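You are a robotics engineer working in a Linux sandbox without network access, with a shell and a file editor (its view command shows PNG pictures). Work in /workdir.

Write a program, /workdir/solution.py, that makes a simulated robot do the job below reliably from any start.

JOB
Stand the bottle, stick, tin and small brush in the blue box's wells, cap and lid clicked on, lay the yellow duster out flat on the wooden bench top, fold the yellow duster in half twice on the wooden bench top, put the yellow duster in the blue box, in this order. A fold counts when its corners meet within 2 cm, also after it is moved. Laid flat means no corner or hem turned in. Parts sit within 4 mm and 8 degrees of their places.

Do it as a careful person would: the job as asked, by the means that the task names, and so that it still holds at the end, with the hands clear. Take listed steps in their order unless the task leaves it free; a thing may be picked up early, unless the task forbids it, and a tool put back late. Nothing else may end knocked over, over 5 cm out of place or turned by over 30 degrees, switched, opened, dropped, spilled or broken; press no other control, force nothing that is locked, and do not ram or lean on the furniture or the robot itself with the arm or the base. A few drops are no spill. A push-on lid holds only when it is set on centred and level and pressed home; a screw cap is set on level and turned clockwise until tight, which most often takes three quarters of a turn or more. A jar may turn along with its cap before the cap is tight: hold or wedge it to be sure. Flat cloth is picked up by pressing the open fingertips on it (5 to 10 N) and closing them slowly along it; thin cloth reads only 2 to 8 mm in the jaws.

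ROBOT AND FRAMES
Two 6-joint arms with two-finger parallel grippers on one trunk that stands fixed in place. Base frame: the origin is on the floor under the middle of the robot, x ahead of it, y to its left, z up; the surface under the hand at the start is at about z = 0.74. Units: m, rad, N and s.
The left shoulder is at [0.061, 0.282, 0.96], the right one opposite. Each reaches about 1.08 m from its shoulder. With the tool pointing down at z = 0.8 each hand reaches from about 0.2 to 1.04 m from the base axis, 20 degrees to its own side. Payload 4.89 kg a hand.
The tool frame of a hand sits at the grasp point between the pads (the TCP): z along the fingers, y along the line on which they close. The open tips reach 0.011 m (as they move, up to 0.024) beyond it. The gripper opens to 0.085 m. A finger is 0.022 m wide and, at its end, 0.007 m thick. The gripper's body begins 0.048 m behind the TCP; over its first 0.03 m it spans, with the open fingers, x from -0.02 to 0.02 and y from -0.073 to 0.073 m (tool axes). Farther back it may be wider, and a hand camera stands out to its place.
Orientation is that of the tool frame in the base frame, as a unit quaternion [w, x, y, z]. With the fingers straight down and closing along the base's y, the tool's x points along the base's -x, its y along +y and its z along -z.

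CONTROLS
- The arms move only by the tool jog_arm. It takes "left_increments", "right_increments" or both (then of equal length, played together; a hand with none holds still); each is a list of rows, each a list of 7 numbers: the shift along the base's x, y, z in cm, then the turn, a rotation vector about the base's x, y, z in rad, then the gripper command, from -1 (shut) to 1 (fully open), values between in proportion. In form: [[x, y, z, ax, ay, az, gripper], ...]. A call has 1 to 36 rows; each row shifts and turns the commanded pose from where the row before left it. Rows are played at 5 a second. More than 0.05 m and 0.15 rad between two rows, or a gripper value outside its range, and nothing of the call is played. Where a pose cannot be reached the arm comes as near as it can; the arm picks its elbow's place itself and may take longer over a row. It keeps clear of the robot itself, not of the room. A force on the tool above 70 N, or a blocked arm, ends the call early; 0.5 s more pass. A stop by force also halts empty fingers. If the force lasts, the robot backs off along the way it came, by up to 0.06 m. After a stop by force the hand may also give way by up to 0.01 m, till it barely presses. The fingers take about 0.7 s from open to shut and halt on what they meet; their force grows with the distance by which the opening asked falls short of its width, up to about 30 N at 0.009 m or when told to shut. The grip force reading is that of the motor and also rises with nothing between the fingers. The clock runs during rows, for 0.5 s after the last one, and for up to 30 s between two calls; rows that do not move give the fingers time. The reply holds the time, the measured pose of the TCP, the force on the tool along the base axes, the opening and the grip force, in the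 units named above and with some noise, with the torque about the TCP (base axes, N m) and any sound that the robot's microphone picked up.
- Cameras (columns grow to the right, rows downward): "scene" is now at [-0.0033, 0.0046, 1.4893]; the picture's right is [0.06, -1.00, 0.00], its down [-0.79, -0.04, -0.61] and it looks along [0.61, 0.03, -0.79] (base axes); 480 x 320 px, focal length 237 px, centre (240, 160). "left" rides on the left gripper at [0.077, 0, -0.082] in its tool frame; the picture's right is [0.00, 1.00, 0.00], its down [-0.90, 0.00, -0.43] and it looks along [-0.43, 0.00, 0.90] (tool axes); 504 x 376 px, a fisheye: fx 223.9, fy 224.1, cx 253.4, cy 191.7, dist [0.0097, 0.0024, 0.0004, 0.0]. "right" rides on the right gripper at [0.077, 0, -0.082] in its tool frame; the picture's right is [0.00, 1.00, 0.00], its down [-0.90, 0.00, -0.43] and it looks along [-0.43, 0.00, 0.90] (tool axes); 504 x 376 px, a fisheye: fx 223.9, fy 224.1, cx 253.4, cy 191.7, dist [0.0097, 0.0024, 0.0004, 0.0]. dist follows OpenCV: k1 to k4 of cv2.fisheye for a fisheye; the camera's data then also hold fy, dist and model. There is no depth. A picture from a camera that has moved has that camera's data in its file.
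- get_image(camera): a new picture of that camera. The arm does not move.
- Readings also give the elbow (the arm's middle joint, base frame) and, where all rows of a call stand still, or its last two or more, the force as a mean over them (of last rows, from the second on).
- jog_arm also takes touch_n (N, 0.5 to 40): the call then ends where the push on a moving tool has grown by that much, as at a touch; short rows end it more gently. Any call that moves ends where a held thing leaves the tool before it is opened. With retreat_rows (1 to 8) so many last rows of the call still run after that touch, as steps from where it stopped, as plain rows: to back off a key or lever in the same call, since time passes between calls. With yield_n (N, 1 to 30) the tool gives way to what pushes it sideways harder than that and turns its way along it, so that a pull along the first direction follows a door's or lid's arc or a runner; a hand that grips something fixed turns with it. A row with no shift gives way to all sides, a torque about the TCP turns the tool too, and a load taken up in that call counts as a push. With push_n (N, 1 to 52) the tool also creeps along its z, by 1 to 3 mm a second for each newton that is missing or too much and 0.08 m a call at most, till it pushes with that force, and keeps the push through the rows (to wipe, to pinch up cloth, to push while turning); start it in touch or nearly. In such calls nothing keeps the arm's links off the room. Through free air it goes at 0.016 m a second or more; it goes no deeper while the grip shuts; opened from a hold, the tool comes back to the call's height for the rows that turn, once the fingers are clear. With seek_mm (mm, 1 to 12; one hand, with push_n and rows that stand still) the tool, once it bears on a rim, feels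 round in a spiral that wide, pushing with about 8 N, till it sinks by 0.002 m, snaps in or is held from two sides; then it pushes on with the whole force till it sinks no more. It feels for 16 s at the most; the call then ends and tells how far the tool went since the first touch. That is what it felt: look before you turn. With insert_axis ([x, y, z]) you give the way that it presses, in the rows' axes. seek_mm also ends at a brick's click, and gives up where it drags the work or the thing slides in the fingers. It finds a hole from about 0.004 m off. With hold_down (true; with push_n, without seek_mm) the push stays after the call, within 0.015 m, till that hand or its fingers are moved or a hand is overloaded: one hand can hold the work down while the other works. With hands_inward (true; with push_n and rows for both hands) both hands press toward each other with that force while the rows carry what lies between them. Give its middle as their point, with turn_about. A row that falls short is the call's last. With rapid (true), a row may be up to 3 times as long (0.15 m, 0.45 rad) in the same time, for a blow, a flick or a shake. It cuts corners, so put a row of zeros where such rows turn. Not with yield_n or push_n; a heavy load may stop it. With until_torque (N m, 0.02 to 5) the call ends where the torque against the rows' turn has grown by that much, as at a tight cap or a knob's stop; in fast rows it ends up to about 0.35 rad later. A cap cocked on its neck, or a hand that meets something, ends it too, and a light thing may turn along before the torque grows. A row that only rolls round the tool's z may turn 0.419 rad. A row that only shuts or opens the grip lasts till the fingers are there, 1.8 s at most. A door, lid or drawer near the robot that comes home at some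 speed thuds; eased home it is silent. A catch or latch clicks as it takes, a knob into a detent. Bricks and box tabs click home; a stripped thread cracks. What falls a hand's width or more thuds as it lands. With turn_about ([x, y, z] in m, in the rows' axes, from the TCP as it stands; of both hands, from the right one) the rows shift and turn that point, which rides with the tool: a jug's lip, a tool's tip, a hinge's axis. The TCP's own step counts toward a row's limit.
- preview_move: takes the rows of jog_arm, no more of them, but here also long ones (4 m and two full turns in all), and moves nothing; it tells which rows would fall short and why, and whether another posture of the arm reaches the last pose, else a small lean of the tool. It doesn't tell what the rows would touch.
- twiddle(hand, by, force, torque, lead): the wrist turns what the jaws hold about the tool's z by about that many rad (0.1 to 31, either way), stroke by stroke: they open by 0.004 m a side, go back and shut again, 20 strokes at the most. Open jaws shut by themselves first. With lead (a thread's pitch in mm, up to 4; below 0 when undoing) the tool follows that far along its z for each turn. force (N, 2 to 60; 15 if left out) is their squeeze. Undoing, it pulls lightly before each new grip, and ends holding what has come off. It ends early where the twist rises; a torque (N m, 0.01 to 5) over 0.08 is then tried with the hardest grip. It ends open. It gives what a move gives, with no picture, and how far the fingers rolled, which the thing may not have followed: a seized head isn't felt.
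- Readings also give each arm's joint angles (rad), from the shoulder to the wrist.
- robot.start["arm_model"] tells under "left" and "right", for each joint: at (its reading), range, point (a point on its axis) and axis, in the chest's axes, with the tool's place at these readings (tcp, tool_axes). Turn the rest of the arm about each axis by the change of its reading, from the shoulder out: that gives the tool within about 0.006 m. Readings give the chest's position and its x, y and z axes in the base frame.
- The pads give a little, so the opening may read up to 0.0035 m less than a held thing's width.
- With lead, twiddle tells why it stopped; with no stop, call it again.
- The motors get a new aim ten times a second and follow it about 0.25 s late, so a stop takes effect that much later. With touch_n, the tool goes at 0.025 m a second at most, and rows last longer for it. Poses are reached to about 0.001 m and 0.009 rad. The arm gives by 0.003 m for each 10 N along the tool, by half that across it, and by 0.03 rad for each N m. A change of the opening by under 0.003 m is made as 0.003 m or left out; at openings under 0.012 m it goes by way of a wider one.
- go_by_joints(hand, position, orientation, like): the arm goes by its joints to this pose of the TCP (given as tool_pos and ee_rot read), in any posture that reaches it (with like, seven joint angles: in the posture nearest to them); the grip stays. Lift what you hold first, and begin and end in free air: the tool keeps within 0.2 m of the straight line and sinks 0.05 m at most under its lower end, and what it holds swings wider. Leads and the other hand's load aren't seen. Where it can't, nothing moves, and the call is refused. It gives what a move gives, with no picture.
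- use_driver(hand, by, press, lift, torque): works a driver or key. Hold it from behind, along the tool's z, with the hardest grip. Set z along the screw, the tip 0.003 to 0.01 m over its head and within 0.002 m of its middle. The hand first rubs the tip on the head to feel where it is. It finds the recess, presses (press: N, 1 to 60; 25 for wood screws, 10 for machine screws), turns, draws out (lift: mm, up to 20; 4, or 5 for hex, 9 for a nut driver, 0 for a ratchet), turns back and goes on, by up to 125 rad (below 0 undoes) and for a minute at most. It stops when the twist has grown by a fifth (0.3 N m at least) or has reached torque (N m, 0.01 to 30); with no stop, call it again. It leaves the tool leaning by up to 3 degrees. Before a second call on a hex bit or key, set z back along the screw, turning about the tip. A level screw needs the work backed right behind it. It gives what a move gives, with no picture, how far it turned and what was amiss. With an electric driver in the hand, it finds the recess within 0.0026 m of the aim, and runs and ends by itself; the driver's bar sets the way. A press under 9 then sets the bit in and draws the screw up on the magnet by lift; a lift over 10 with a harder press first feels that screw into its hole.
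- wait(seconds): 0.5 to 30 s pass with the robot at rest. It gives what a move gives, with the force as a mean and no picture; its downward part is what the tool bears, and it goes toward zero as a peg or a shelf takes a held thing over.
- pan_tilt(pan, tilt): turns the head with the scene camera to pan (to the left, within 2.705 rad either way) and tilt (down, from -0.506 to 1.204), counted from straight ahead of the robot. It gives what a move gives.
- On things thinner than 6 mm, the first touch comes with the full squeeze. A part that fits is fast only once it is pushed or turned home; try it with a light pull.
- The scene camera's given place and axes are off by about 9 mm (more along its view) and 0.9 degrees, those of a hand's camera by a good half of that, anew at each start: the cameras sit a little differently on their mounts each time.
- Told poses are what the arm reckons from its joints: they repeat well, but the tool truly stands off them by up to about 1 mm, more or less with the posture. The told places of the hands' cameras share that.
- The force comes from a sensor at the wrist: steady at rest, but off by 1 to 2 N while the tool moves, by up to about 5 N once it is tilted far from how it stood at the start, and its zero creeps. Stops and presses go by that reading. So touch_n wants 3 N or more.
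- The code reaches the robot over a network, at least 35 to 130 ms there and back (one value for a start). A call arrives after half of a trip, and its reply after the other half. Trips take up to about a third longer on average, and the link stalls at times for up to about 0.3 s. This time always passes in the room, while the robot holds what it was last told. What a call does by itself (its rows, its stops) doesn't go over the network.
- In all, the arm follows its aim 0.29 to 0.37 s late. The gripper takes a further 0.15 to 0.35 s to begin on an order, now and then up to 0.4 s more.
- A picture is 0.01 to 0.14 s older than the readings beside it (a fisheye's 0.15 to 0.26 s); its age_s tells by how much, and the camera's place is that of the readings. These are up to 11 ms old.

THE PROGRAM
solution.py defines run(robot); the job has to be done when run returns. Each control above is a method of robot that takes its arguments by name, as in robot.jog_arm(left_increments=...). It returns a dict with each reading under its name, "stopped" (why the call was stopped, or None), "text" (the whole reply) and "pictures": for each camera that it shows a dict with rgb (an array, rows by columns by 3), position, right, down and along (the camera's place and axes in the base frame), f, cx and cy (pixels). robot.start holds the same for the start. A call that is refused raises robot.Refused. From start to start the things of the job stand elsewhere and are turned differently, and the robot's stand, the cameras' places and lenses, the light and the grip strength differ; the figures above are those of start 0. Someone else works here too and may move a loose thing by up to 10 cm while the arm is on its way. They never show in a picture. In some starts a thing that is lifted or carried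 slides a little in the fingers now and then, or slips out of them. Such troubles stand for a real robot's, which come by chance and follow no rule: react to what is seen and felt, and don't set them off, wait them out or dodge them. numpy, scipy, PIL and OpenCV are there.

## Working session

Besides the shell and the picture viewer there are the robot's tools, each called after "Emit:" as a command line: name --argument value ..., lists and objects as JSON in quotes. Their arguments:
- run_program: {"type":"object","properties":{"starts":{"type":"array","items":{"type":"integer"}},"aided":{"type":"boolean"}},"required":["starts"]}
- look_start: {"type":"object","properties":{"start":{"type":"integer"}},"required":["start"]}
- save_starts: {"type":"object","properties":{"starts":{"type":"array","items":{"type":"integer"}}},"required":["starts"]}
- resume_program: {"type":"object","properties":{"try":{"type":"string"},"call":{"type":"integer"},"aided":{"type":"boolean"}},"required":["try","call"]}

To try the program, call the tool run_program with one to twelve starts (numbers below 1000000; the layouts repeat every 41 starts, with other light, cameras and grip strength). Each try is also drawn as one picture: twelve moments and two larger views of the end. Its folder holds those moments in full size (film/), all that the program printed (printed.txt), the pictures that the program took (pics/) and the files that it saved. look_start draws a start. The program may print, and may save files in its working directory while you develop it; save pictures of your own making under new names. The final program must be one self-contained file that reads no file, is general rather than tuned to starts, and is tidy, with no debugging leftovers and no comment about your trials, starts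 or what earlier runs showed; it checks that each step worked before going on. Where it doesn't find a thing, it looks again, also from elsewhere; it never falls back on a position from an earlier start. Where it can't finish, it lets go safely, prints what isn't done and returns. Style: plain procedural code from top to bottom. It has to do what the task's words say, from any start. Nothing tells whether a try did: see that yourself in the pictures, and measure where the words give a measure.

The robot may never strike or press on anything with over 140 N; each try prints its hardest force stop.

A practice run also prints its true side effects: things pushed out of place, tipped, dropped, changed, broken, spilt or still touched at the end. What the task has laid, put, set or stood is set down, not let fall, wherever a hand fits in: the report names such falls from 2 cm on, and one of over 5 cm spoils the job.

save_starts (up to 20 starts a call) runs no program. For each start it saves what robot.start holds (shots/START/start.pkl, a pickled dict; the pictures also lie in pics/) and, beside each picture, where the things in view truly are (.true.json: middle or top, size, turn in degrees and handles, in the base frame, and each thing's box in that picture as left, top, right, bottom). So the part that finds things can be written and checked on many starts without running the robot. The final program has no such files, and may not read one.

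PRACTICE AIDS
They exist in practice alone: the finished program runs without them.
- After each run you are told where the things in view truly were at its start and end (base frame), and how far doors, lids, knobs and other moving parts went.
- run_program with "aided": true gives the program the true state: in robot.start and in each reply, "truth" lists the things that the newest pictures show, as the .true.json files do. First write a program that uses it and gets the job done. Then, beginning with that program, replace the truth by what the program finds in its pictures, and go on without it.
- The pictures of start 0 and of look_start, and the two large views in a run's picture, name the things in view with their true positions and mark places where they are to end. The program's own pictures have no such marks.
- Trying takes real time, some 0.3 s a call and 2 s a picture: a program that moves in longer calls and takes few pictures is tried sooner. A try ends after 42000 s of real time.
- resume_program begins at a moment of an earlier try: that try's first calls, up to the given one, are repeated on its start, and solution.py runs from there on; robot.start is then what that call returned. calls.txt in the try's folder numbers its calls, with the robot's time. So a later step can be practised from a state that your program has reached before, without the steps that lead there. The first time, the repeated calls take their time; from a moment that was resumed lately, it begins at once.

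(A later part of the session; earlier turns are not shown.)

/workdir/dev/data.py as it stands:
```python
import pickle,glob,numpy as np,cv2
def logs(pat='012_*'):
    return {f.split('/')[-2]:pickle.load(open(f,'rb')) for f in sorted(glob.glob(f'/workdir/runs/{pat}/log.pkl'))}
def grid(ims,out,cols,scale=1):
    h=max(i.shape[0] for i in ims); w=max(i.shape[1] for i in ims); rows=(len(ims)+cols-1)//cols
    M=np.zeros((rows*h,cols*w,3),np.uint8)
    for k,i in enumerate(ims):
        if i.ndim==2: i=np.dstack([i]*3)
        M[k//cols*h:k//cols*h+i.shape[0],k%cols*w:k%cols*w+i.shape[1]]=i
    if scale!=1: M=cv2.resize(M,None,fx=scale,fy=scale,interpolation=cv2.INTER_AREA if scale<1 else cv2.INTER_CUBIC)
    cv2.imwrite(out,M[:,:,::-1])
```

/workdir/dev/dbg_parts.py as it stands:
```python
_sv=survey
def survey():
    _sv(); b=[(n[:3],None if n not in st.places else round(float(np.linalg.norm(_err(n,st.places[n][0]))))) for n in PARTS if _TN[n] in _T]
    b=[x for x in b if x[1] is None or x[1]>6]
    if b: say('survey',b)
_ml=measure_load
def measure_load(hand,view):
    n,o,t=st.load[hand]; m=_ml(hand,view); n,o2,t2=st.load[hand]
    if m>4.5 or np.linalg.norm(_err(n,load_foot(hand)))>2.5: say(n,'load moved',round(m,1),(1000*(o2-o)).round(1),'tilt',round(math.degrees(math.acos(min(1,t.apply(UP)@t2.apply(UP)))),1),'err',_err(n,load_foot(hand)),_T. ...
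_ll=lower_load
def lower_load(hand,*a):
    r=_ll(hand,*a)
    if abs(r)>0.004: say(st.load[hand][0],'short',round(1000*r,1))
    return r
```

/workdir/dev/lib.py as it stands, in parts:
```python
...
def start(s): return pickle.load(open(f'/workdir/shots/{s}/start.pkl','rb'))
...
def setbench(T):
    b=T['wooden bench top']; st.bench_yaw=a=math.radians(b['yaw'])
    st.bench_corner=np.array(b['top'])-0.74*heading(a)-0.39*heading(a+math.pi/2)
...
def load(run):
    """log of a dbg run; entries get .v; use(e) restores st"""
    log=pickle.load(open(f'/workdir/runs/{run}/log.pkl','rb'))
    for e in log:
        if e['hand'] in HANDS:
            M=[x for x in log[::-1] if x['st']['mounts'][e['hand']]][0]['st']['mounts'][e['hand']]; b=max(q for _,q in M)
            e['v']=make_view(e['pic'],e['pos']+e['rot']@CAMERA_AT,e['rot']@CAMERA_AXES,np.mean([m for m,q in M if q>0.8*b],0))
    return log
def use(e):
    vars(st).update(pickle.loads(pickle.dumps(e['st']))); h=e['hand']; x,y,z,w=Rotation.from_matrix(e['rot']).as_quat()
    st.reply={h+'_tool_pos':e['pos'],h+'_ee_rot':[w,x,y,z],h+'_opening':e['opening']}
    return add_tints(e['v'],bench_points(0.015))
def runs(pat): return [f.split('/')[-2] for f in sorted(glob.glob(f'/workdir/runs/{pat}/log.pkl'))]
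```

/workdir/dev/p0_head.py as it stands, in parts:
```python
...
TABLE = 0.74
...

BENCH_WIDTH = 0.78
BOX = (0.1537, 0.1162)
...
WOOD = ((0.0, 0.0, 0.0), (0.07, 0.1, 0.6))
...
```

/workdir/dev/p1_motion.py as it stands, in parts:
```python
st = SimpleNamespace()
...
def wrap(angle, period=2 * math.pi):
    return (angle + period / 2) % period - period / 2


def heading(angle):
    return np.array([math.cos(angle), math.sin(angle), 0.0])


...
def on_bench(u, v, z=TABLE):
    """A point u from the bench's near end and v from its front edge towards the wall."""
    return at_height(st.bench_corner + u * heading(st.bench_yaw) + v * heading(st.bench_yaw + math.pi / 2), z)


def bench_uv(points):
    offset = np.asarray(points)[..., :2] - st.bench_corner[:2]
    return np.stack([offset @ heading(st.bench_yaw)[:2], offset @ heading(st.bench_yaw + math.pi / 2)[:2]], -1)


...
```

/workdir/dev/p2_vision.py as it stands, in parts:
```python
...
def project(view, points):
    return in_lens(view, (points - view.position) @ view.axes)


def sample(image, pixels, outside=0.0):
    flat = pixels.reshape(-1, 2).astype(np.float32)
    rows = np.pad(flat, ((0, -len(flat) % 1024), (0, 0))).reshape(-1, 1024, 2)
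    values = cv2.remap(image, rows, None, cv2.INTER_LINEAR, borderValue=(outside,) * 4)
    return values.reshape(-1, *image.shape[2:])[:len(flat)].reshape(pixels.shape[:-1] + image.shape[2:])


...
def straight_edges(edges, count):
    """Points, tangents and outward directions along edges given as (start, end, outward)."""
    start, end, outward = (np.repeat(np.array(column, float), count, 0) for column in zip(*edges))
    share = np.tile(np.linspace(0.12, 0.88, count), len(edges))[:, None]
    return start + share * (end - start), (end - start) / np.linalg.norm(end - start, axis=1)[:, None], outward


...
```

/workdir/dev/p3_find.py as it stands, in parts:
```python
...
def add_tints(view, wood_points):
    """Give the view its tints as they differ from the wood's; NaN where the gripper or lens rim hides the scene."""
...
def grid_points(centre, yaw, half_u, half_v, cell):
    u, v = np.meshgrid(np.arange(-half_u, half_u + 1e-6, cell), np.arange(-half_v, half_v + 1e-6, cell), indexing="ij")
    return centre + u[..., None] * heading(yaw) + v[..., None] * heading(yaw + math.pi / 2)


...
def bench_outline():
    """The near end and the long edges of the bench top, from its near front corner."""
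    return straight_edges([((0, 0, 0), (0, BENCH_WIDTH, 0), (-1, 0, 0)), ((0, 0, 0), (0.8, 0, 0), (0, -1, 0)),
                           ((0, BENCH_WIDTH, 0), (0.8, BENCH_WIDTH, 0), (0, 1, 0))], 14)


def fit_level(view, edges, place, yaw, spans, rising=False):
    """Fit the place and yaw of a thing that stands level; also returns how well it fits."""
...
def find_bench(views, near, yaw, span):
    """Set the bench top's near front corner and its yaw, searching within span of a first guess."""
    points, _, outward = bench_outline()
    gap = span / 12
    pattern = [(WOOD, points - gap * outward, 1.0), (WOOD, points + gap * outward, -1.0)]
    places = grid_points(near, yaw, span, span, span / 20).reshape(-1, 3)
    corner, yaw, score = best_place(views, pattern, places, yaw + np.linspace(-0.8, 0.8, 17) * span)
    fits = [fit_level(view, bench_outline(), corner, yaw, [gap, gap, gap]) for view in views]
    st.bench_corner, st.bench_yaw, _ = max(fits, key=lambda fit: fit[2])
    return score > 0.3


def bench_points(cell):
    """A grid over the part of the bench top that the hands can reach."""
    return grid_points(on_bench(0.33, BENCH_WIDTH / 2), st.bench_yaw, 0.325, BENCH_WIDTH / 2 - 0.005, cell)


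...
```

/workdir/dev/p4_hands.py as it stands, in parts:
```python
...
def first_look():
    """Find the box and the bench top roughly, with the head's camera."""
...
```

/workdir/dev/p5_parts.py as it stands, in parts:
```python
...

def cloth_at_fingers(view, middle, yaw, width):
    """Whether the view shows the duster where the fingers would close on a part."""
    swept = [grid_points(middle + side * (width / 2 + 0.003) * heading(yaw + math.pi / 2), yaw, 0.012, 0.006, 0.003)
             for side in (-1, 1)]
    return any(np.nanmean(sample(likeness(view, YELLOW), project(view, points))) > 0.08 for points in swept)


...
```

```bash
cd /workdir/dev; cat base.py; for f in c21 c22 c25 c26 c16; do echo "#### $f"; cat $f.py; done
```

```text
import math, time, pickle
import numpy as np, cv2
from scipy.spatial.transform import Rotation as Rot

class S: pass
def init(robot):
    S.robot=robot; S.last=robot.start; S.grip={h:(1.0 if robot.start[h+'_opening']>0.08 else -1.0) for h in ('left','right')}
    S.truth={}; note(robot.start); S.n=0; S.log=[]
def note(r):
    if 'left_tool_pos' in r: S.last=r
    t=r.get('truth')
    if t:
        if isinstance(t,dict): t=t.get('things',t)
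        for x in t: S.truth[x['name']]=x
    return r
def pos(h): return np.array(S.last[h+'_tool_pos'])
def rot(h):
    w,x,y,z=S.last[h+'_ee_rot']; return Rot.from_quat([x,y,z,w])
def down(yaw,pitch=0.0,roll=0.0):
    return Rot.from_euler('z',yaw)*Rot.from_euler('y',math.pi+pitch)*Rot.from_euler('x',roll)
def gcmd(w): return float(np.clip(2*w/0.085-1,-1,1))
def rows_to(p0,r0,p1,r1,g0,g1,step,n=None):
    d=np.asarray(p1)-p0; a=(r1*r0.inv()).as_rotvec()
    if n is None: n=max(1,math.ceil(np.linalg.norm(d)/step),math.ceil(np.linalg.norm(a)/0.14))
    return [[*(100*d/n),*(a/n),g0+(g1-g0)*(i+1)/n] for i in range(n)]
def jog(rows,**kw):
    n=max(len(v) for v in rows.values())
    for h in rows:
        rows[h]=[[float(x) for x in r] for r in rows[h]]
        while len(rows[h])<n: rows[h].append([0,0,0,0,0,0,rows[h][-1][6]])
    for i in range(0,n,36):
        r=note(S.robot.jog_arm(**{h+'_increments':v[i:i+36] for h,v in rows.items()},**kw))
        for h in rows: S.grip[h]=rows[h][min(n,i+36)-1][6]
        for l in r['text'].splitlines():
            if 'out of reach' in l: print('SHORT',l[:10],l[58:200])
        if r['stopped']:
            if 'as much as was asked' not in r['stopped']: print('STOP',r['stopped'][:110])
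            break
    return r
def move(h,p=None,r=None,g=None,step=0.04,hold=0,**kw):
    p=pos(h) if p is None else p; r=rot(h) if r is None else r
    g=S.grip[h] if g is None else g
    rows=rows_to(pos(h),rot(h),p,r,g,g,step)+[[0,0,0,0,0,0,g]]*hold
    return jog({h:rows},**kw)
def move2(T,step=0.04,hold=0,**kw):
    rs={}
    n=max(len(rows_to(pos(h),rot(h),t[0],t[1] if t[1] is not None else rot(h),0,0,step)) for h,t in T.items())
    for h,t in T.items():
        g=S.grip[h] if len(t)<3 else t[2]
        rs[h]=rows_to(pos(h),rot(h),t[0],t[1] if t[1] is not None else rot(h),g,g,step,n)+[[0,0,0,0,0,0,g]]*hold
    return jog(rs,**kw)
def pic(c):
    r=note(S.robot.get_image(camera=c)); return r['pictures'][c]
def st(h,tag=''):
    r=S.last
    print(tag,'t=%.1f'%r['time_s'],h,r[h+'_tool_pos'],'F',r[h+'_ft_force'],'M',r[h+'_moment'],'op',r[h+'_opening'],'gf',r[h+'_finger_force'],r['stopped'],{k:r[k] for k in r if 'sound' in k})

SIDE={'left':1,'right':-1}
def arm(h,p,R):
    s=SIDE[h]; M=R.as_matrix(); z=M[:,2]
    base=np.array([0.06,0.42*s,0.96]); W=np.asarray(p)-0.242*z; d=W-base
    hd=math.atan2(d[1],d[0])+s*math.asin(min(1,0.133/math.hypot(d[0],d[1])))
    e=np.array([math.cos(hd),math.sin(hd),0]); n=np.array([-e[1],e[0],0])
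    a5=np.cross(z,n); a5/=np.linalg.norm(a5)
    W2=W-0.1*a5; L=math.hypot((W2-base)@e,W2[2]-0.96)
    roll=math.atan2(np.cross(a5,-M[:,0])@-z,-M[:,0]@a5)
    return L,roll,hd
def tip(w): return 0.011+math.sqrt(0.0571**2-(w/2-0.005)**2)-0.043
def settle(h,p,r,g=None):
    move(h,p,r,g,hold=1)
    for i in range(2):
        if np.linalg.norm(pos(h)-p)>0.0004: move(h,p,r,g,hold=0)
    assert np.linalg.norm(pos(h)-p)<0.003,(pos(h),p)
def bench():
    b=S.truth.get('wooden bench top',{'yaw':-45,'top':[1.029,-0.343,0.74]}); S.a=math.radians(b['yaw']); S.c=np.array(b['top'])*[1,1,0]
    S.u=np.array([math.cos(S.a),math.sin(S.a),0]); S.v=np.array([-S.u[1],S.u[0],0])
def B(u,v,z): return S.c+u*S.u+v*S.v+[0,0,z]
def Bi(p): d=np.array(p)-S.c; return np.array([d@S.u,d@S.v,d[2]])
def corners(): return np.array(S.truth['yellow duster']['own_corners'])
def cl(tag=''):
    d=S.truth['yellow duster']; print(tag,' | '.join('%.3f %.3f %.3f'%tuple(Bi(c)) for c in d['own_corners']),'open',d['lies_open'],'top',d['top_z'])
def sh(h,tag=""):
    np.set_printoptions(suppress=True)
    r=S.last; print(tag,'t=%.0f'%r['time_s'],h,np.round(Bi(pos(h)),4),'F',r[h+'_ft_force'],'op',r[h+'_opening'],'gf',r[h+'_finger_force'])
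def pinch(h,p,R,w=0.04,force=7,n=8):
    g=gcmd(w)
    move(h,np.r_[p[:2],0.82],R,g); move(h,np.r_[p[:2],0.74+tip(w)+0.012],R,g)
    jog({h:[[0,0,-0.4,0,0,0,g]]*5},touch_n=4); sh(h,'touch')
    jog({h:[[0,0,0,0,0,0,g]]*2+[[0,0,0,0,0,0,g+(-1-g)*(i+1)/n] for i in range(n)]+[[0,0,0,0,0,0,-1]]*2},push_n=force); sh(h,'pinched')
def dn(yaw,pitch=0.0): return down(S.a+yaw,pitch)
def dirb(a): return math.cos(a)*S.u+math.sin(a)*S.v
def ang(d): return math.atan2(d@S.v,d@S.u)
def path2(pts,step=0.02,hold=0):
    rows={h:[] for h in pts[0]}; cur={h:(pos(h),rot(h)) for h in rows}
    for T in pts:
        T={h:(t[0],t[1] if t[1] is not None else cur[h][1]) for h,t in T.items()}
        n=max(len(rows_to(*cur[h],*T[h],0,0,step)) for h in T)
        for h in T: rows[h]+=rows_to(*cur[h],*T[h],S.grip[h],S.grip[h],step,n); cur[h]=T[h]
    for h in rows: rows[h]+=[[0,0,0,0,0,0,S.grip[h]]]*hold
    return jog(rows)
def grip2(hs,g,n=3): return jog({h:[[0,0,0,0,0,0,S.grip[h]+(g-S.grip[h])*(i+1)/n] for i in range(n)]+[[0,0,0,0,0,0,g]] for h in hs})
def mf(h):
    k=[k for k in S.last if 'mean' in k and h in k]
    return S.last[k[0]] if k else S.last[h+'_ft_force']
def pinch2(P,w=0.04,force=7,n=8,zapp=0.84):
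    """P: hand -> (inner finger point, outward direction angle (bench), yaw (bench)); inner finger stays put"""
    g=gcmd(w)
    c={h:p+w/2*dirb(a) for h,(p,a,y) in P.items()}
    move2({h:(np.r_[c[h][:2],zapp],dn(P[h][2]),g) for h in P})
    move2({h:(np.r_[c[h][:2],0.74+tip(w)+0.012],dn(P[h][2]),g) for h in P})
    for h in P:
        jog({h:[[0,0,-0.4,0,0,0,g]]*5},touch_n=4)
        d=-100*w/2/n*dirb(P[h][1])
        jog({h:[[0,0,0,0,0,0,g]]*3+[[d[0],d[1],0,0,0,0,g+(-1-g)*(i+1)/n] for i in range(n)]+[[0,0,0,0,0,0,-1]]*2},push_n=force); sh(h,'pinched')
def cb(): return np.array([Bi(c) for c in corners()])
def pick(su,sv):
    C=cb(); m=C.mean(0); return C[np.argmax((C-m)[:,0]*su+(C-m)[:,1]*sv)]
def look(tag=''):
    L,R='left','right'
    path2([{L:(pos(L)+[0,0,0.06],None),R:(pos(R)+[0,0,0.06],None)},{L:(B(-0.54,0.09,0.96),dn(0)),R:(B(-0.6,-0.3,1.0),dn(0.8))}],0.045); grip2([L,R],1,1); pic(L); cl(tag)
def att(yaw,lean_dir,amt):
    d=dirb(lean_dir); return Rot.from_rotvec(amt*np.array([d[1],-d[0],0]))*dn(yaw)
def tp(p,R): return (np.asarray(p)-0.0236*R.as_matrix()[:,2],R)
def tipb(h): return np.round(Bi(pos(h)+0.0236*rot(h).as_matrix()[:,2]),4)
def spread(sides,w=0.032,n=5,**kw):
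    return jog({h:[[*(100*w/2/n*d),0,0,0,-1+(gcmd(w)+1)*(i+1)/n] for i in range(n)]+[[0,0,0,0,0,0,gcmd(w)]] for h,d in sides.items()},**kw)
def nip(h,c,yaw,w,force=7,dw=0.005,drift=0.0,R=None):
    """c centre of the open jaws; drift: fraction of the half closure that the hand moves along dirb(yaw+90)"""
    g=gcmd(w); R=dn(yaw) if R is None else R
    move(h,np.r_[c[:2],0.80],R,g); move(h,np.r_[c[:2],0.74+tip(w)+0.010],R,g)
    jog({h:[[0,0,-0.4,0,0,0,g]]*5},touch_n=4)
    n=max(1,round((w-0.014)/dw)); ws=list(np.linspace(w,0.014,n+1))+[0.0]; d=100*drift*dirb(yaw+math.pi/2)/2
    rows=[[0,0,0,0,0,0,g]]*3+[[*(d*(a-b)),0,0,0,gcmd(b)] for a,b in zip(ws,ws[1:])]+[[0,0,0,0,0,0,-1]]*4
    jog({h:rows},push_n=force); return S.last[h+'_opening'],S.last[h+'_finger_force']
def unnip(h,yaw,w,force=4,drift=0.0):
    ws=[0.0]+list(np.linspace(0.014,w,max(2,round((w-0.014)/0.006)+1))); d=-100*drift*dirb(yaw+math.pi/2)/2
    jog({h:[[0,0,0,0,0,0,-1]]*2+[[*(d*(b-a)),0,0,0,gcmd(b)] for a,b in zip(ws,ws[1:])]+[[0,0,0,0,0,0,gcmd(w)]]*2},push_n=force)
def cs(tag=''):
    d=S.truth['yellow duster']; print(tag,' | '.join('%.0f %.0f %.0f'%tuple(1000*(Bi(c)-[0,0,0.74])) for c in d['own_corners']),'open',d['lies_open'])
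def slide(h,p,d,yaw=0,w=0.05,F=4):
    g=gcmd(w)
    move(h,np.r_[p[:2],0.80],dn(yaw),g); move(h,np.r_[p[:2],0.74+tip(w)+0.014])
    jog({h:[[0,0,-0.4,0,0,0,g]]*6},touch_n=4)
    n=max(2,math.ceil(np.linalg.norm(d)/0.007)); d=100*np.array(d)/n
    jog({h:[[0,0,0,0,0,0,g]]*2+[[d[0],d[1],0,0,0,0,g]]*n},push_n=F); move(h,pos(h)+[0,0,0.05])
def clampR(yaw,d,l): return att(yaw+d,d,l)
def shut(hs): return jog({h:[[0,0,0.02,0,0,0,gcmd(0.035)],[0,0,-0.02,0,0,0,gcmd(0.016)],[0,0,0,0,0,0,-1]] for h in hs})
def lookL(tag='',u=-0.54,v=0.09):
    path2([{'left':(pos('left')+[0,0,0.06],None)},{'left':(B(u,v,0.96),dn(0))}],0.045); grip2(['left'],1,1); pic('left'); cs(tag)
def drag(h,p,yaw,d,turn=0.0,w=0.085,F=4,step=0.012):
    g=gcmd(w); S.grip[h]=g
    path2([{h:(B(*p,0.82),dn(yaw))},{h:(B(*p,0.74+tip(w)+0.02),dn(yaw))}],0.04)
    jog({h:[[0,0,-0.4,0,0,0,g]]*7},touch_n=3)
    n=max(2,math.ceil(np.linalg.norm(d)/step),math.ceil(abs(turn)/0.08)); d=100*(d[0]*S.u+d[1]*S.v)/n
    jog({h:[[0,0,0,0,0,0,g]]*2+[[d[0],d[1],0,0,0,turn/n,g]]*n+[[0,0,0,0,0,0,g]]},push_n=F)
def prev(T):
    rows={h:[[*map(float,100*(t[0]-pos(h))),*map(float,(t[1]*rot(h).inv()).as_rotvec()),S.grip[h]]] for h,t in T.items()}
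    t=S.robot.preview_move(**{h+'_increments':v for h,v in rows.items()})['text']
    return 'fall short' not in t,t
def low(u,v,z,R,w):
    """TCP pose that puts the lower finger's inner tip edge at (u,v,z)"""
    M=R.as_matrix(); y=M[:,1]*np.sign(M[2,1])
    return (B(u,v,z)+w/2*y-(tip(w)-0.0008)*M[:,2],R)
def scoop(V,R0,E=-0.748,w=0.07):
    for h in V: S.grip[h]=gcmd(w)
    P=lambda du,z:{h:low(E+du,V[h],z,R0[h],w) for h in V}
    path2([P(-0.05,0.76),P(-0.05,0.70)],0.04)
    path2([P(-0.002,0.70),P(-0.002,0.712),P(-0.007,0.722),P(-0.014,0.734),P(-0.003,0.738)],0.012,hold=1)
    for h in V: pic(h)
    rows={h:[] for h in V}
    for h in V:
        p=pos(h)
        for b in (0.056,0.042,0.028,0.014,0.0):
            q=low(E-0.003,V[h],0.740,R0[h],b)[0]; rows[h]+=[[0,0,0.01,0,0,0,gcmd(b)],[*(100*(q-p)-[0,0,0.01]),0,0,0,gcmd(b)]]; p=q
        rows[h]+=[[0,0,0,0,0,0,-1]]
    jog(rows)
    for h in V: pic(h); sh(h)
#### c21

def run(robot):
    init(robot); pic('scene'); bench(); cs('start')
    L,R='left','right'; Y={L:-1.571,R:1.571}; l=0.9
    na=pick(-1,1); nb=pick(-1,-1); V={L:na[1]-0.045,R:nb[1]+0.045}; W=V[L]-V[R]; U=-0.751
    S.grip={L:gcmd(0.06),R:gcmd(0.06)}
    R0={h:clampR(Y[h],0,l) for h in V}
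    path2([{h:tp(B(-0.74,V[h],0.90),att(Y[h]*0.8,0,0.4)) for h in V},{h:tp(B(-0.77,V[h],0.79),R0[h]) for h in V}],0.04)
    path2([{h:tp(B(-0.775,V[h],0.745),R0[h]) for h in V},{h:tp(B(U,V[h],0.738),R0[h]) for h in V}],0.02,hold=1); pic(L); pic(R)
    jog({h:[[0,0,0.1,0,0,0,gcmd(w)] for w in (0.045,0.03,0.016)]+[[0,0,0,0,0,0,-1]] for h in V}); pic(L); sh(L); sh(R); cs('clamped')
    dep={L:np.linalg.norm((pick(-1,1)-tipb(L))[[0,2]]),R:np.linalg.norm((pick(-1,-1)-tipb(R))[[0,2]])}; print(dep)
    dep={L:U-na[0],R:U-nb[0]}; print(dep)
    def P(T,z,a): return {h:tp(B(*T[h],z),Rot.from_rotvec(a*S.v)*R0[h]) for h in V}
    s={h:np.array([U,V[h]]) for h in V}
    fa=pick(1,1); fb=pick(1,-1); m=(fa[1]+fb[1])/2
    g={L:np.array([fa[0]-dep[L]-0.008,m+W/2]),R:np.array([fb[0]-dep[R]-0.012,m-W/2])}
    mix=lambda k:{h:s[h]+k*(g[h]-s[h]) for h in V}
    path2([P(mix(0.05),0.78,0.4),P(mix(0.2),0.82,0.6),P(mix(0.5),0.84,0.9)],0.02,hold=1); pic(L); cs('mid')
    path2([P(mix(0.8),0.805,0.9),P(mix(0.95),0.77,0.9),P(mix(1),0.751,0.9)],0.02,hold=1); pic(L); cs('end'); print(tipb(L),tipb(R))
    spread({L:S.u,R:S.u},0.05,3); pic(L); cs('open')
    look('fold1')
#### c22

def run(robot):
    init(robot); pic('scene'); bench(); cs('start')
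    L,R='left','right'
    drag(L,(-0.545,0.10),0,(0,0),1.571); pic(L); lookL('turned')
    C=cb(); near=C[np.argsort(C[:,0])[:2]]; far=C[np.argsort(C[:,0])[2:]]
    un=near[:,0].min()
    drag(L,(-0.545,0.10),-1.571,(-0.768-un,0)); lookL('shifted')
#### c25

def run(robot):
    init(robot); pic('scene'); bench(); cs('start')
    L,R='left','right'; Y={L:-1.571,R:1.571}; V={L:0.155,R:0.055}; U=-0.751
    S.grip={L:gcmd(0.07),R:gcmd(0.07)}
    l={L:1.3,R:1.1}; d={L:0,R:0.25}; R0={h:clampR(Y[h],d[h],l[h]) for h in V}
    path2([{L:tp(B(-0.74,0.2,0.90),att(-1.2,0,0.4)),R:tp(B(-0.74,-0.02,0.90),att(1.4,0.3,0.4))}],0.04)
    scoop(V,R0); cs('clamped')
    R1={L:att(Y[L],0,0),R:att(Y[R],1.571,0.3)}
    from scipy.spatial.transform import Slerp
    SL={h:Slerp([0,1],Rot.concatenate([R0[h],R1[h]])) for h in V}
    def P(k,z,a): return {h:tp(B(U+k*(-0.468-0.03-U),V[h]-0.015*k,z),SL[h](a)) for h in V}
    path2([P(0.05,0.775,0.35),P(0.2,0.81,0.7),P(0.5,0.825,1)],0.02,hold=1); pic(L); cs('mid')
    path2([P(0.8,0.80,1),P(0.95,0.77,1),P(1,0.755,1)],0.02,hold=1); pic(L); cs('end'); print(tipb(L))
    grip2([L,R],gcmd(0.06),1); pic(L); cs('open')
    look('fold2')
#### c26

def run(robot):
    init(robot); pic('scene'); bench(); cs('start')
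    L='left'; Y=-1.571; V=0.105; us=-0.622; w=0.055; bite=0.022
    move('right',np.array([0.42,-0.5,1.02]),down(0))
    S.grip[L]=g=gcmd(w); c=us+bite-w/2
    path2([{L:(B(c,V,0.84),dn(Y))},{L:(B(c,V,0.74+tip(w)+0.02),dn(Y))}],0.04); pic(L)
    jog({L:[[0,0,-0.4,0,0,0,g]]*7},touch_n=4); sh(L)
    ws=list(np.linspace(w,0.014,6))+[0.0]
    jog({L:[[0,0,0,0,0,0,g]]*3+[[*(50*(a-b)*S.u),0,0,0,gcmd(b)] for a,b in zip(ws,ws[1:])]+[[0,0,0,0,0,0,-1]]*3},push_n=6); sh(L); pic(L); cs('pinched')
    T=lambda u,v,z,l=0:{L:tp(B(u,v,z),att(Y,0,l))}
    path2([T(-0.59,V,0.79),T(-0.56,V,0.86),T(-0.56,V,0.92)],0.02,hold=1); pic(L); cs('hang')
    path2([T(-0.56,-0.235,0.92)],0.025,hold=2); pic(L); cs('over')
    path2([T(-0.53,-0.235,0.90),T(-0.535,-0.235,0.87),T(-0.58,-0.235,0.84,0.1),T(-0.63,-0.235,0.80,0.2),T(-0.66,-0.235,0.758,0.3)],0.015,hold=1); pic(L); cs('down')
    grip2([L],gcmd(0.045),1); pic(L); cs('open')
    lookL('box',-0.56,-0.235)
#### c16

def run(robot):
    init(robot); pic('scene'); bench(); cs('start')
    L,R='left','right'; Y={L:-1.571,R:1.571}; V=Y; W=0.272
    y=0.15; e=np.array([-math.sin(y),math.cos(y),0]); f=np.array([e[1],-e[0],0]); o=np.array([-0.74,0.115,0])
    def P(s,z,l,y=y,e=e,f=f): return {h:tp(B(*(o+s*f+k*W/2*e+[0,0,z])),att(Y[h]+y,y,l)) for h,k in((L,1),(R,-1))}
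    path2([P(-0.08,1.05,0),P(-0.08,0.88,0),P(0.0,0.82,0),P(0.20,0.80,0),P(0.235,0.795,0)],0.025,hold=1); pic('scene'); cs('laid')
    na=pick(-1,1); nb=pick(-1,-1); m=(na+nb)/2; m[2]=0; e=na-nb; e[2]=0; e/=np.linalg.norm(e); f=np.array([e[1],-e[0],0]); y=math.atan2(f[1],f[0]); o=m+0.004*e
    d=0.022
    path2([P(s,z,l,y,e,f) for s,z,l in[(0.20,0.82,0.2),(0.14,0.845,0.5),(0.07,0.81,0.8),(d+0.005,0.785,0.85),(d,0.762,0.85)]],0.025,hold=1); pic(L); cs('folded'); sh(L); sh(R)
    F=f[0]*S.u+f[1]*S.v
    jog({h:[[0,0,0.4,0,0,0,gcmd(0.018)]]+[[0,0,0,0,0,0,gcmd(0.018)]]*2+[[*(-0.7*F+[0,0,0.5]),0,0,0,gcmd(0.018)]]*5 for h in V}); pic(L); cs('out')
    L,R='left','right'; y=0.1; l=1.25
    S.grip[L]=gcmd(0.06); v0=0.200
    path2([{h:(pos(h)+[0,0,0.06],None) for h in (L,R)},{L:tp(B(-0.74,v0,0.90),att(0,0,0.4)),R:(B(-0.45,-0.25,1.0),dn(1.0))},{L:tp(B(-0.74,v0,0.90),att(1.2,0,0.4)),R:(B(-0.45,-0.25,1.0),dn(1.0))},{L:tp(B(-0.79,v0,0.79),att(1.571+y,y,l)),R:(B(-0.45,-0.25,1.0),None)},{L:tp(B(-0.79,v0,0.739),att(1.571+y,y,l)),R:(B(-0.45,-0.25,1.0),None)}],0.04,hold=1); pic(L)
    path2([{L:tp(B(-0.749,v0,0.741),att(1.571+y,y,l))}],0.015,hold=1)
    jog({L:[[0,0,0.01,0,0,0,gcmd(0.03)],[0,0,0,0,0,0,-1]]}); pic(L); sh(L); cs('clamped')
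    s=np.array([-0.749,v0]); g=np.array([-0.712,-0.046])
    def P(k,z,a,l): return {L:tp(B(*(s+(g-s)*k),0.74+z),att(1.571+y-a,y,l))}
    path2([P(0.02,0.04,0.35,l),P(0.18,0.095,0.9,l),P(0.5,0.125,1.7,l)],0.02,hold=1); pic('scene'); cs('mid')
    path2([P(0.8,0.095,2.5,1.15),P(0.95,0.05,2.95,1.05),P(1,0.02,3.14,1.0)],0.02,hold=1); pic('scene'); pic(L); cs('end'); sh(L)
    jog({L:[[0,0,0.4,0,0,0,gcmd(0.018)],[0,0,0,0,0,0,gcmd(0.018)]]+[[*(-0.7*S.u+[0,0,0.4]),0,0,0,gcmd(0.018)]]*5}); pic(L); cs('out')
    look('fold2')
```

View /workdir/start0/pics/000_scene.png

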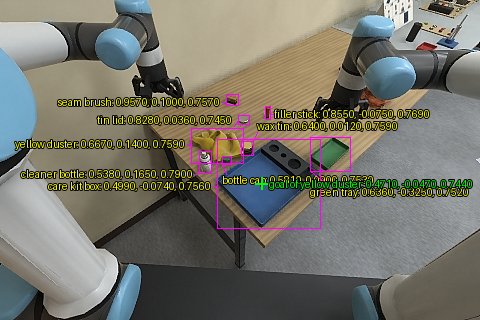

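```bash
cd /workdir/dev; python3 - <<'E'
import re
s=open('p5_parts.py').read()
s=s.replace('''def cloth_at_fingers(view, middle, yaw, width):
    """Whether the view shows the duster where the fingers would close on a part."""
    swept =''','''def cloth_at_fingers(view, middle, yaw, width):
    """Whether the view shows the duster where the fingers would close on a low part."""
    if middle[2] > TABLE + 0.032:
        return False
    swept =''')
open('p5_parts.py','w').write(s)
s=open('dbg_parts.py').read()
s=s.replace("m=_ml(hand,view); n,o2,t2","_ml(hand,view); m=0.; n,o2,t2").replace("if m>4.5 or","if o2 is not o or")
open('dbg_parts.py','w').write(s)
E
cat > t13.py <<'E'
from lib import *
ims=[]
for r in runs('040_*')[:6]:
    log=load(r); T=log[-1]['truth']; b=T['wooden bench top']; e=log[2]; v=use(e); e2=log[-1]; use(e2)
    a=math.radians(b['yaw']); c=np.array(b['top'])-0.74*heading(a)-0.39*heading(a+math.pi/2)
    print(r,b['size'],'true corner in fitted frame',1000*bench_uv(c),round(math.degrees(a-st.bench_yaw),2), 'box',bench_uv(st.box)*1000, (bench_uv(np.array(T['yellow duster']['own_corners']))*1000).round().tolist())
    pts=grid_points(on_bench(0.15,0.43,TABLE+0.01),st.bench_yaw,0.15,0.15,0.001)
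    im=np.clip(sample(v.rgb,project(v,pts)),0,255).astype(np.uint8)
    t=sample(v.tint,project(v,pts),np.nan); m=np.uint8((t[...,1]>0.27)&(t[...,0]>-0.2))
    im=np.ascontiguousarray(im); cv2.drawContours(im,cv2.findContours(m,cv2.RETR_EXTERNAL,cv2.CHAIN_APPROX_NONE)[0],-1,(255,0,0),1)
    for c in T['yellow duster']['own_corners']:
        u,w=bench_uv(np.array(c)); cv2.circle(im,(int((w-0.28)*1000),int(u*1000)),3,(0,0,255),-1)
    ims.append(im[::-1,::-1])
cv2.imwrite('/tmp/m.png',np.vstack([np.hstack(ims[:3]),np.hstack(ims[3:])])[...,::-1])
E
rm -f /tmp/m.png; python3 t13.py; nproc
```

```text
040_start10 [1.48, 0.78] true corner in fitted frame [11.14 -7.88] -359.89 box [185.46 146.71] [[129.0, 472.0], [190.0, 514.0], [143.0, 324.0], [82.0, 350.0]]
040_start2 [1.48, 0.78] true corner in fitted frame [  8.99 -20.5 ] -360.1 box [183.05 134.3 ] [[138.0, 472.0], [186.0, 529.0], [170.0, 340.0], [114.0, 391.0]]
040_start20 [1.48, 0.78] true corner in fitted frame [  8.93 -19.98] -360.1 box [183.36 134.34] [[128.0, 460.0], [190.0, 501.0], [142.0, 311.0], [81.0, 338.0]]
040_start22 [1.48, 0.78] true corner in fitted frame [ 8.48 -7.75] -360.03 box [184.03 146.39] [[128.0, 473.0], [189.0, 514.0], [145.0, 312.0], [81.0, 350.0]]
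040_start25 [1.48, 0.78] true corner in fitted frame [10.51 -8.47] 0.16 box [186.12 146.43] [[128.0, 472.0], [189.0, 514.0], [143.0, 324.0], [81.0, 350.0]]
040_start26 [1.48, 0.78] true corner in fitted frame [11.5 -7.7] -359.94 box [185.79 147.72] [[130.0, 473.0], [191.0, 514.0], [144.0, 324.0], [83.0, 351.0]]
2
```

View /tmp/m.png

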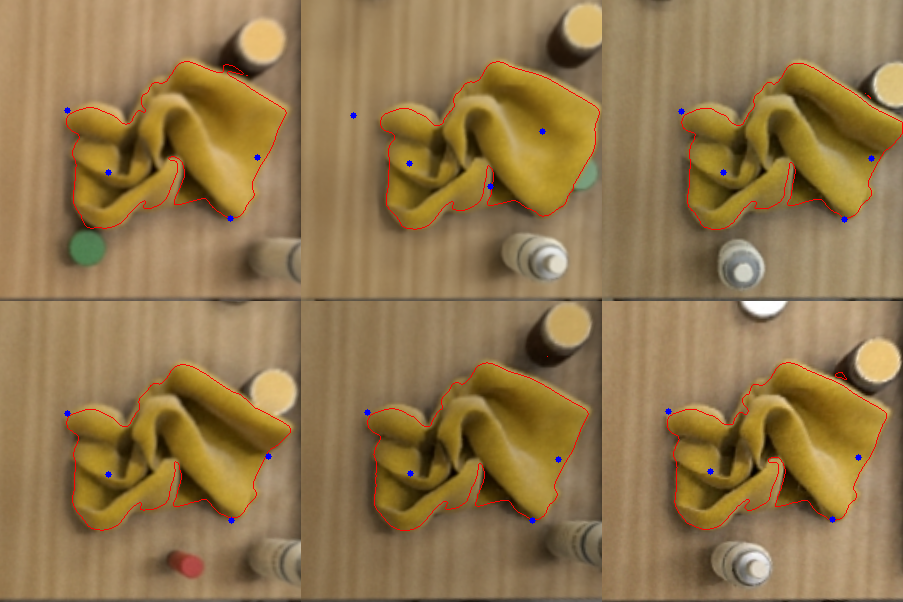

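```bash
cd /workdir/dev; cat > t13.py <<'E'
from lib import *
ims=[]
for r in ['040_start10','040_start2','040_start25']:
    log=load(r); T=log[-1]['truth']; row=[]
    for k,(u,v) in [(3,(0.03,0.03)),(2,(0.03,0.75)),(1,(0.4,0.75)),(0,(0.42,0.03))]:
        e=log[k]; vw=use(e); setbench(T)
        pts=grid_points(on_bench(u,v),st.bench_yaw,0.07,0.07,0.000625)
        im=np.ascontiguousarray(np.clip(sample(vw.rgb,project(vw,pts)),0,255).astype(np.uint8))
        for U in (0,-0.01):
            i=int(round((U-u+0.07)/0.000625))
            if 0<=i<len(im): im[i,::6]=(255,0,0)
        for V in (0,-0.01,0.78,0.79,0.80):
            i=int(round((V-v+0.07)/0.000625))
            if 0<=i<len(im): im[::6,i]=(255,0,0)
        row.append(im[::-1,::-1])
    ims.append(np.hstack(row))
print([ (k,t.get('top',t.get('centre')),t.get('size')) for k,t in T.items() if 'wall' in k or 'bench' in k])
cv2.imwrite('/tmp/m.png',np.vstack(ims)[...,::-1])
E
rm -f /tmp/m.png; python3 t13.py
```

```text
[('wooden bench top', [1.07, 0.185, 0.74], [1.48, 0.78])]
```

View /tmp/m.png

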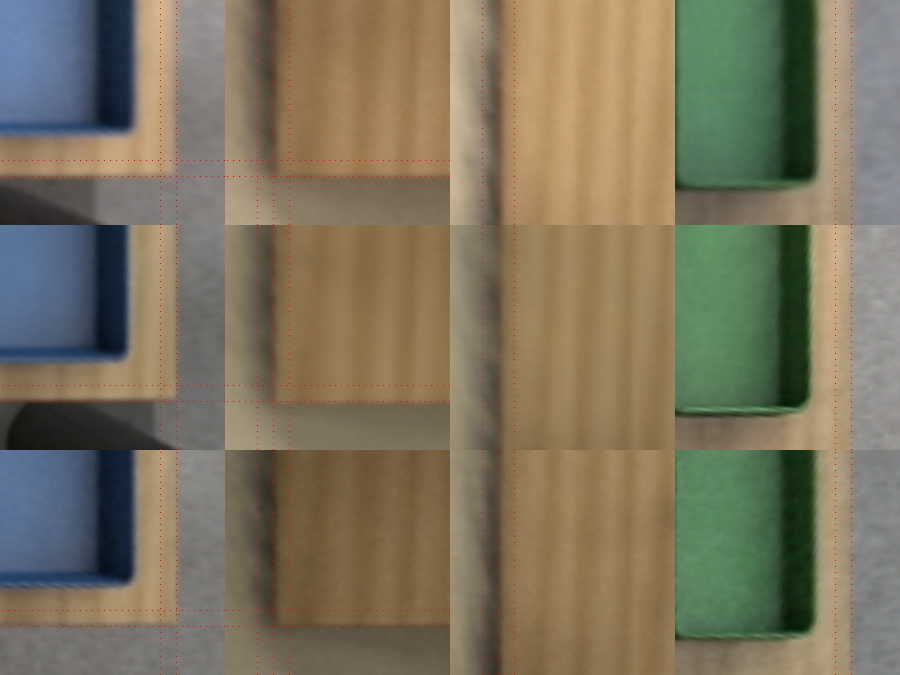

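```bash
cd /workdir/dev; sed -i 's/^BENCH_WIDTH = 0.78/BENCH_WIDTH = 0.8/; s/^LOOKOUTS = .*/LOOKOUTS = (("right", 0.42, 0.32), ("left", 0.34, 0.6), ("left", 0.16, 0.52), ("left", 0.16, 0.26))/' p0_head.py
sed -i "s/-0.74\*heading(a)-0.39\*heading/-0.75*heading(a)-0.40*heading/" lib.py
cat > t13.py <<'E'
from lib import *
import types
for r in runs('040_*')+runs('039_*'):
    log=load(r); T=log[-1]['truth']; s=int(r.split('start')[1])
    setbench(T); c=st.bench_corner.copy(); a=st.bench_yaw
    vs=[use(e) for e in log[:4] if e['tag'].startswith('look_round')]
    st.robot=types.SimpleNamespace(start=start(s)); first_look(); o=[*(1000*bench_uv(c)),math.degrees(wrap(a-st.bench_yaw))]
    for v in vs: add_tints(v,bench_points(0.015))
    find_bench(vs,st.bench_corner,st.bench_yaw,0.06)
    each=[]
    for v in vs:
        p,y,q=fit_level(v,bench_outline(),st.bench_corner,st.bench_yaw,[0.005]*3); each+=[*(1000*(bench_uv(c)-bench_uv(p))),q]
    print(r,np.round(o,1),(1000*bench_uv(c)).round(1),round(math.degrees(wrap(a-st.bench_yaw)),2),np.round(each,1))
E
python3 t13.py
```

```text
040_start10 [  4.  -48.6  -0.4] [-0.2 -1.2] 0.08 [ 3.3  0.2  0.3 -0.2 -6.   0.2  1.4 -3.6  0.3 -0.4 -7.6  0.4]
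040_start2 [ 2.5 15.8 -0.4] [-1.2 -0. ] -0.09 [ 5.9 -0.5  0.4  2.4  2.5  0.2 -1.9  1.   0.5 -1.  -0.2  0.5]
040_start20 [10.5  6.8  0.5] [-0.5 -0.3] -0.08 [ 6.5 -1.8  0.2 -2.3 -7.1  0.2 -1.9 -5.3  0.4 -0.2 -0.7  0.5]
040_start22 [  4.8 -64.   -0.1] [-2.5 -6.1] -0.09 [ -2.4  -1.2   0.3  -0.7  -7.3   0.2  -3.9  -5.3   0.4  -2.9 -14.8   0.4]
040_start25 [-24.6 -14.8  -1.9] [0.4 1.1] 0.15 [-4.6 -0.3  0.4 -5.5  2.1  0.3  0.6  1.   0.5 -0.8 -0.2  0.4]
040_start26 [ 8.5  1.  -0.2] [1.1 2.2] -0.01 [-2.5 -2.5  0.4  1.1  4.4  0.3  0.9 -0.6  0.4  0.2 -1.5  0.5]
040_start30 [ -0.5 -14.6  -0.7] [-2.9 -0.4] -0.17 [-6.4  0.1  0.3 -3.9 -8.2  0.1 -3.3  2.9  0.4 -2.9 -0.4  0.5]
040_start32 [-15.5 -67.9  -0.9] [ -1.9 -10.9] 0.13 [ -1.9 -25.1   0.2   1.6  -5.9   0.1  -1.9 -11.2   0.4  -3.3 -17.3   0.4]
040_start33 [ 0.   8.2 -1. ] [-2.   0.8] -0.14 [ 5.1  0.7  0.3  1.5  4.5  0.3 -2.6 -8.   0.5 -1.9  0.6  0.5]
040_start37 [  1.4 -58.9   0.6] [-0.5 -0.5] -0.04 [ 6.6 -2.3  0.4 -0.5 -7.5  0.2 -1.1  1.9  0.4 -0.9 -5.2  0.4]
040_start40 [17.7 11.7 -0.3] [ 0.  -1.1] 0.03 [-7.1 -1.4  0.3  0.7 -7.   0.2 -1.4 -7.   0.3 -0.3 -8.   0.3]
040_start5 [-11.2 -63.9  -0.3] [-1.5 -0. ] -0.05 [ -8.6  -3.5   0.3  -1.6  -5.1   0.2  -1.5   3.2   0.6  -1.3 -10.    0.5]
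039_start0 [ 5.7  4.9 -0.1] [-1.3  2. ] -0.05 [-8.3  3.9  0.2 -1.3 -4.5  0.2 -1.1  2.   0.6 -0.9 -1.2  0.5]
039_start1 [ 6.5 -8.3 -0.1] [-1.6 -3.9] -0.11 [ -1.6 -11.7   0.1   1.9  -8.4   0.3  -1.8  -5.6   0.4  -1.4 -13.2   0.3]
039_start13 [ 17.4 -48.2   0.9] [-0.3 -0.3] -0.05 [-3.9 -4.1  0.2 -0.3 -7.   0.2  0.5  2.   0.5 -0.4 -0.4  0.7]
039_start9 [-4.5  5.7  0.3] [-2.7 -0.2] 0.04 [  4.4  -1.1   0.3  -9.8   2.    0.3  -1.1 -11.    0.4  -2.6  -0.    0.4]
```

```bash
cd /workdir/dev; python3 - <<'E'
s=open('p3_find.py').read()
s=s.replace('''    """The near end and the long edges of the bench top, from its near front corner."""
    return straight_edges([((0, 0, 0), (0, BENCH_WIDTH, 0), (-1, 0, 0)), ((0, 0, 0), (0.8, 0, 0), (0, -1, 0)),
                           ((0, BENCH_WIDTH, 0), (0.8, BENCH_WIDTH, 0), (0, 1, 0))], 14)''','''    """The near end and the front edge of the bench top, from the corner between them."""
    return straight_edges([((0, 0, 0), (0, BENCH_WIDTH, 0), (-1, 0, 0)), ((0, 0, 0), (0.8, 0, 0), (0, -1, 0))], 24)''')
s=s.replace('''    pattern = [(WOOD, points - gap * outward, 1.0), (WOOD, points + gap * outward, -1.0)]''','''    pattern = [(WOOD, points - gap * outward / 2, 1.0), (WOOD, points + gap * outward / 2, -1.0),
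               (WOOD, points + 3 * gap * outward, -1.0)]''')
s=s.replace("grid_points(near, yaw, span, span, span / 20)","grid_points(near, yaw, span, span, span / 24)")
open('p3_find.py','w').write(s)
E
time python3 t13.py
```

```text
040_start10 [ 3.5  1.8 -0.4] [-0.2 -1.5] 0.08 [-0.2  0.6  0.4 -7.3 -3.   0.1 -0.4 -3.4  0.6 -0.2 -1.4  0.6]
040_start2 [ 3.  14.1 -0.3] [-1.3 -7.1] -0.14 [-1.2 -0.7  0.4 -8.4 -9.7  0.1 -1.2 -7.4  0.6 -1.   0.1  0.7]
040_start20 [10.9  5.2  0.6] [-0.8 -0.4] -0.09 [ 6.3 -1.7  0.3 -7.9 -6.   0.2 -2.1 -5.3  0.6 -0.9 -0.2  0.7]
040_start22 [  4.3 -14.5  -0.1] [-3.5 -5.1] -0.22 [-3.5 -1.   0.4 -7.  -2.   0.1 -3.6 -5.2  0.5 -2.6 -0.3  0.5]
040_start25 [ -3.2 -34.4   0.1] [ 0.5 -2.8] 0.18 [ 5.5 -2.3  0.4 -4.1 -2.3  0.3  0.5 -2.8  0.6 -1.1 -0.1  0.7]
040_start26 [ 8.1  1.6 -0.3] [-0.2 -0.9] -0.17 [ 6.8 -2.5  0.4 -5.5 -4.1  0.3  0.4 -1.2  0.7 -0.2 -1.3  0.6]
040_start30 [ -0.7 -15.1  -0.7] [-2.7 -0.6] -0.14 [ -2.7  -0.1   0.4 -10.   -6.8   0.2  -3.1  -8.5   0.5  -2.6  -0.4   0.6]
040_start32 [-16.8 -17.7  -1.1] [-3.6 -0.6] -0.06 [  3.5  -2.6   0.3 -10.7  -2.6   0.1  -2.9  -7.9   0.5  -3.7  -0.8   0.7]
040_start33 [-0.3  8.7 -1.1] [-1.8  0.5] -0.13 [ -7.1   0.9   0.4 -15.5  -4.5   0.3  -2.6  -7.6   0.7  -1.8   0.7   0.7]
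040_start37 [ 0.6 -8.3  0.4] [-0.7 -0.7] -0.06 [-7.8 -2.2  0.4 -0.8 -5.3  0.2 -0.2 -6.8  0.6 -0.7 -0.6  0.6]
040_start40 [17.9 11.3 -0.2] [ 0.2 -1.2] 0.05 [-6.9 -1.5  0.3 -6.2 -5.7  0.1 -1.7 -8.5  0.6  0.1 -1.2  0.8]
040_start5 [-12.7 -14.5  -0.6] [-1.6 -1. ] -0.15 [-1.6 -3.7  0.3 -8.6 -0.1  0.1 -1.9 -0.4  0.7 -1.6 -0.9  0.7]
039_start0 [ 5.6  4.6 -0.1] [-0.8 -1.8] -0.02 [-0.8 -4.7  0.4 -7.9 -2.   0.2 -1.  -1.3  0.6 -0.8 -1.9  0.7]
039_start1 [ 6.4 -8.5 -0.1] [-1.  -4.2] -0.03 [-1.   2.1  0.3 -8.1 -8.4  0.3 -1.4 -4.1  0.6 -1.2 -1.4  0.7]
039_start13 [  2.7 -44.   -0.3] [-0.4 -1.1] -0.05 [-4.  -3.9  0.4  0.6 -3.5  0.3 -0.  -2.6  0.7 -0.3 -1.1  0.8]
039_start9 [-5.   5.8  0.2] [-2.7  0.1] 0.03 [ -2.6  -0.8   0.4   0.9  -6.8   0.1  -1.5 -11.    0.5  -2.5  -1.2   0.6]
real	1m41.600s
user	1m41.297s
sys	0m4.855s
```

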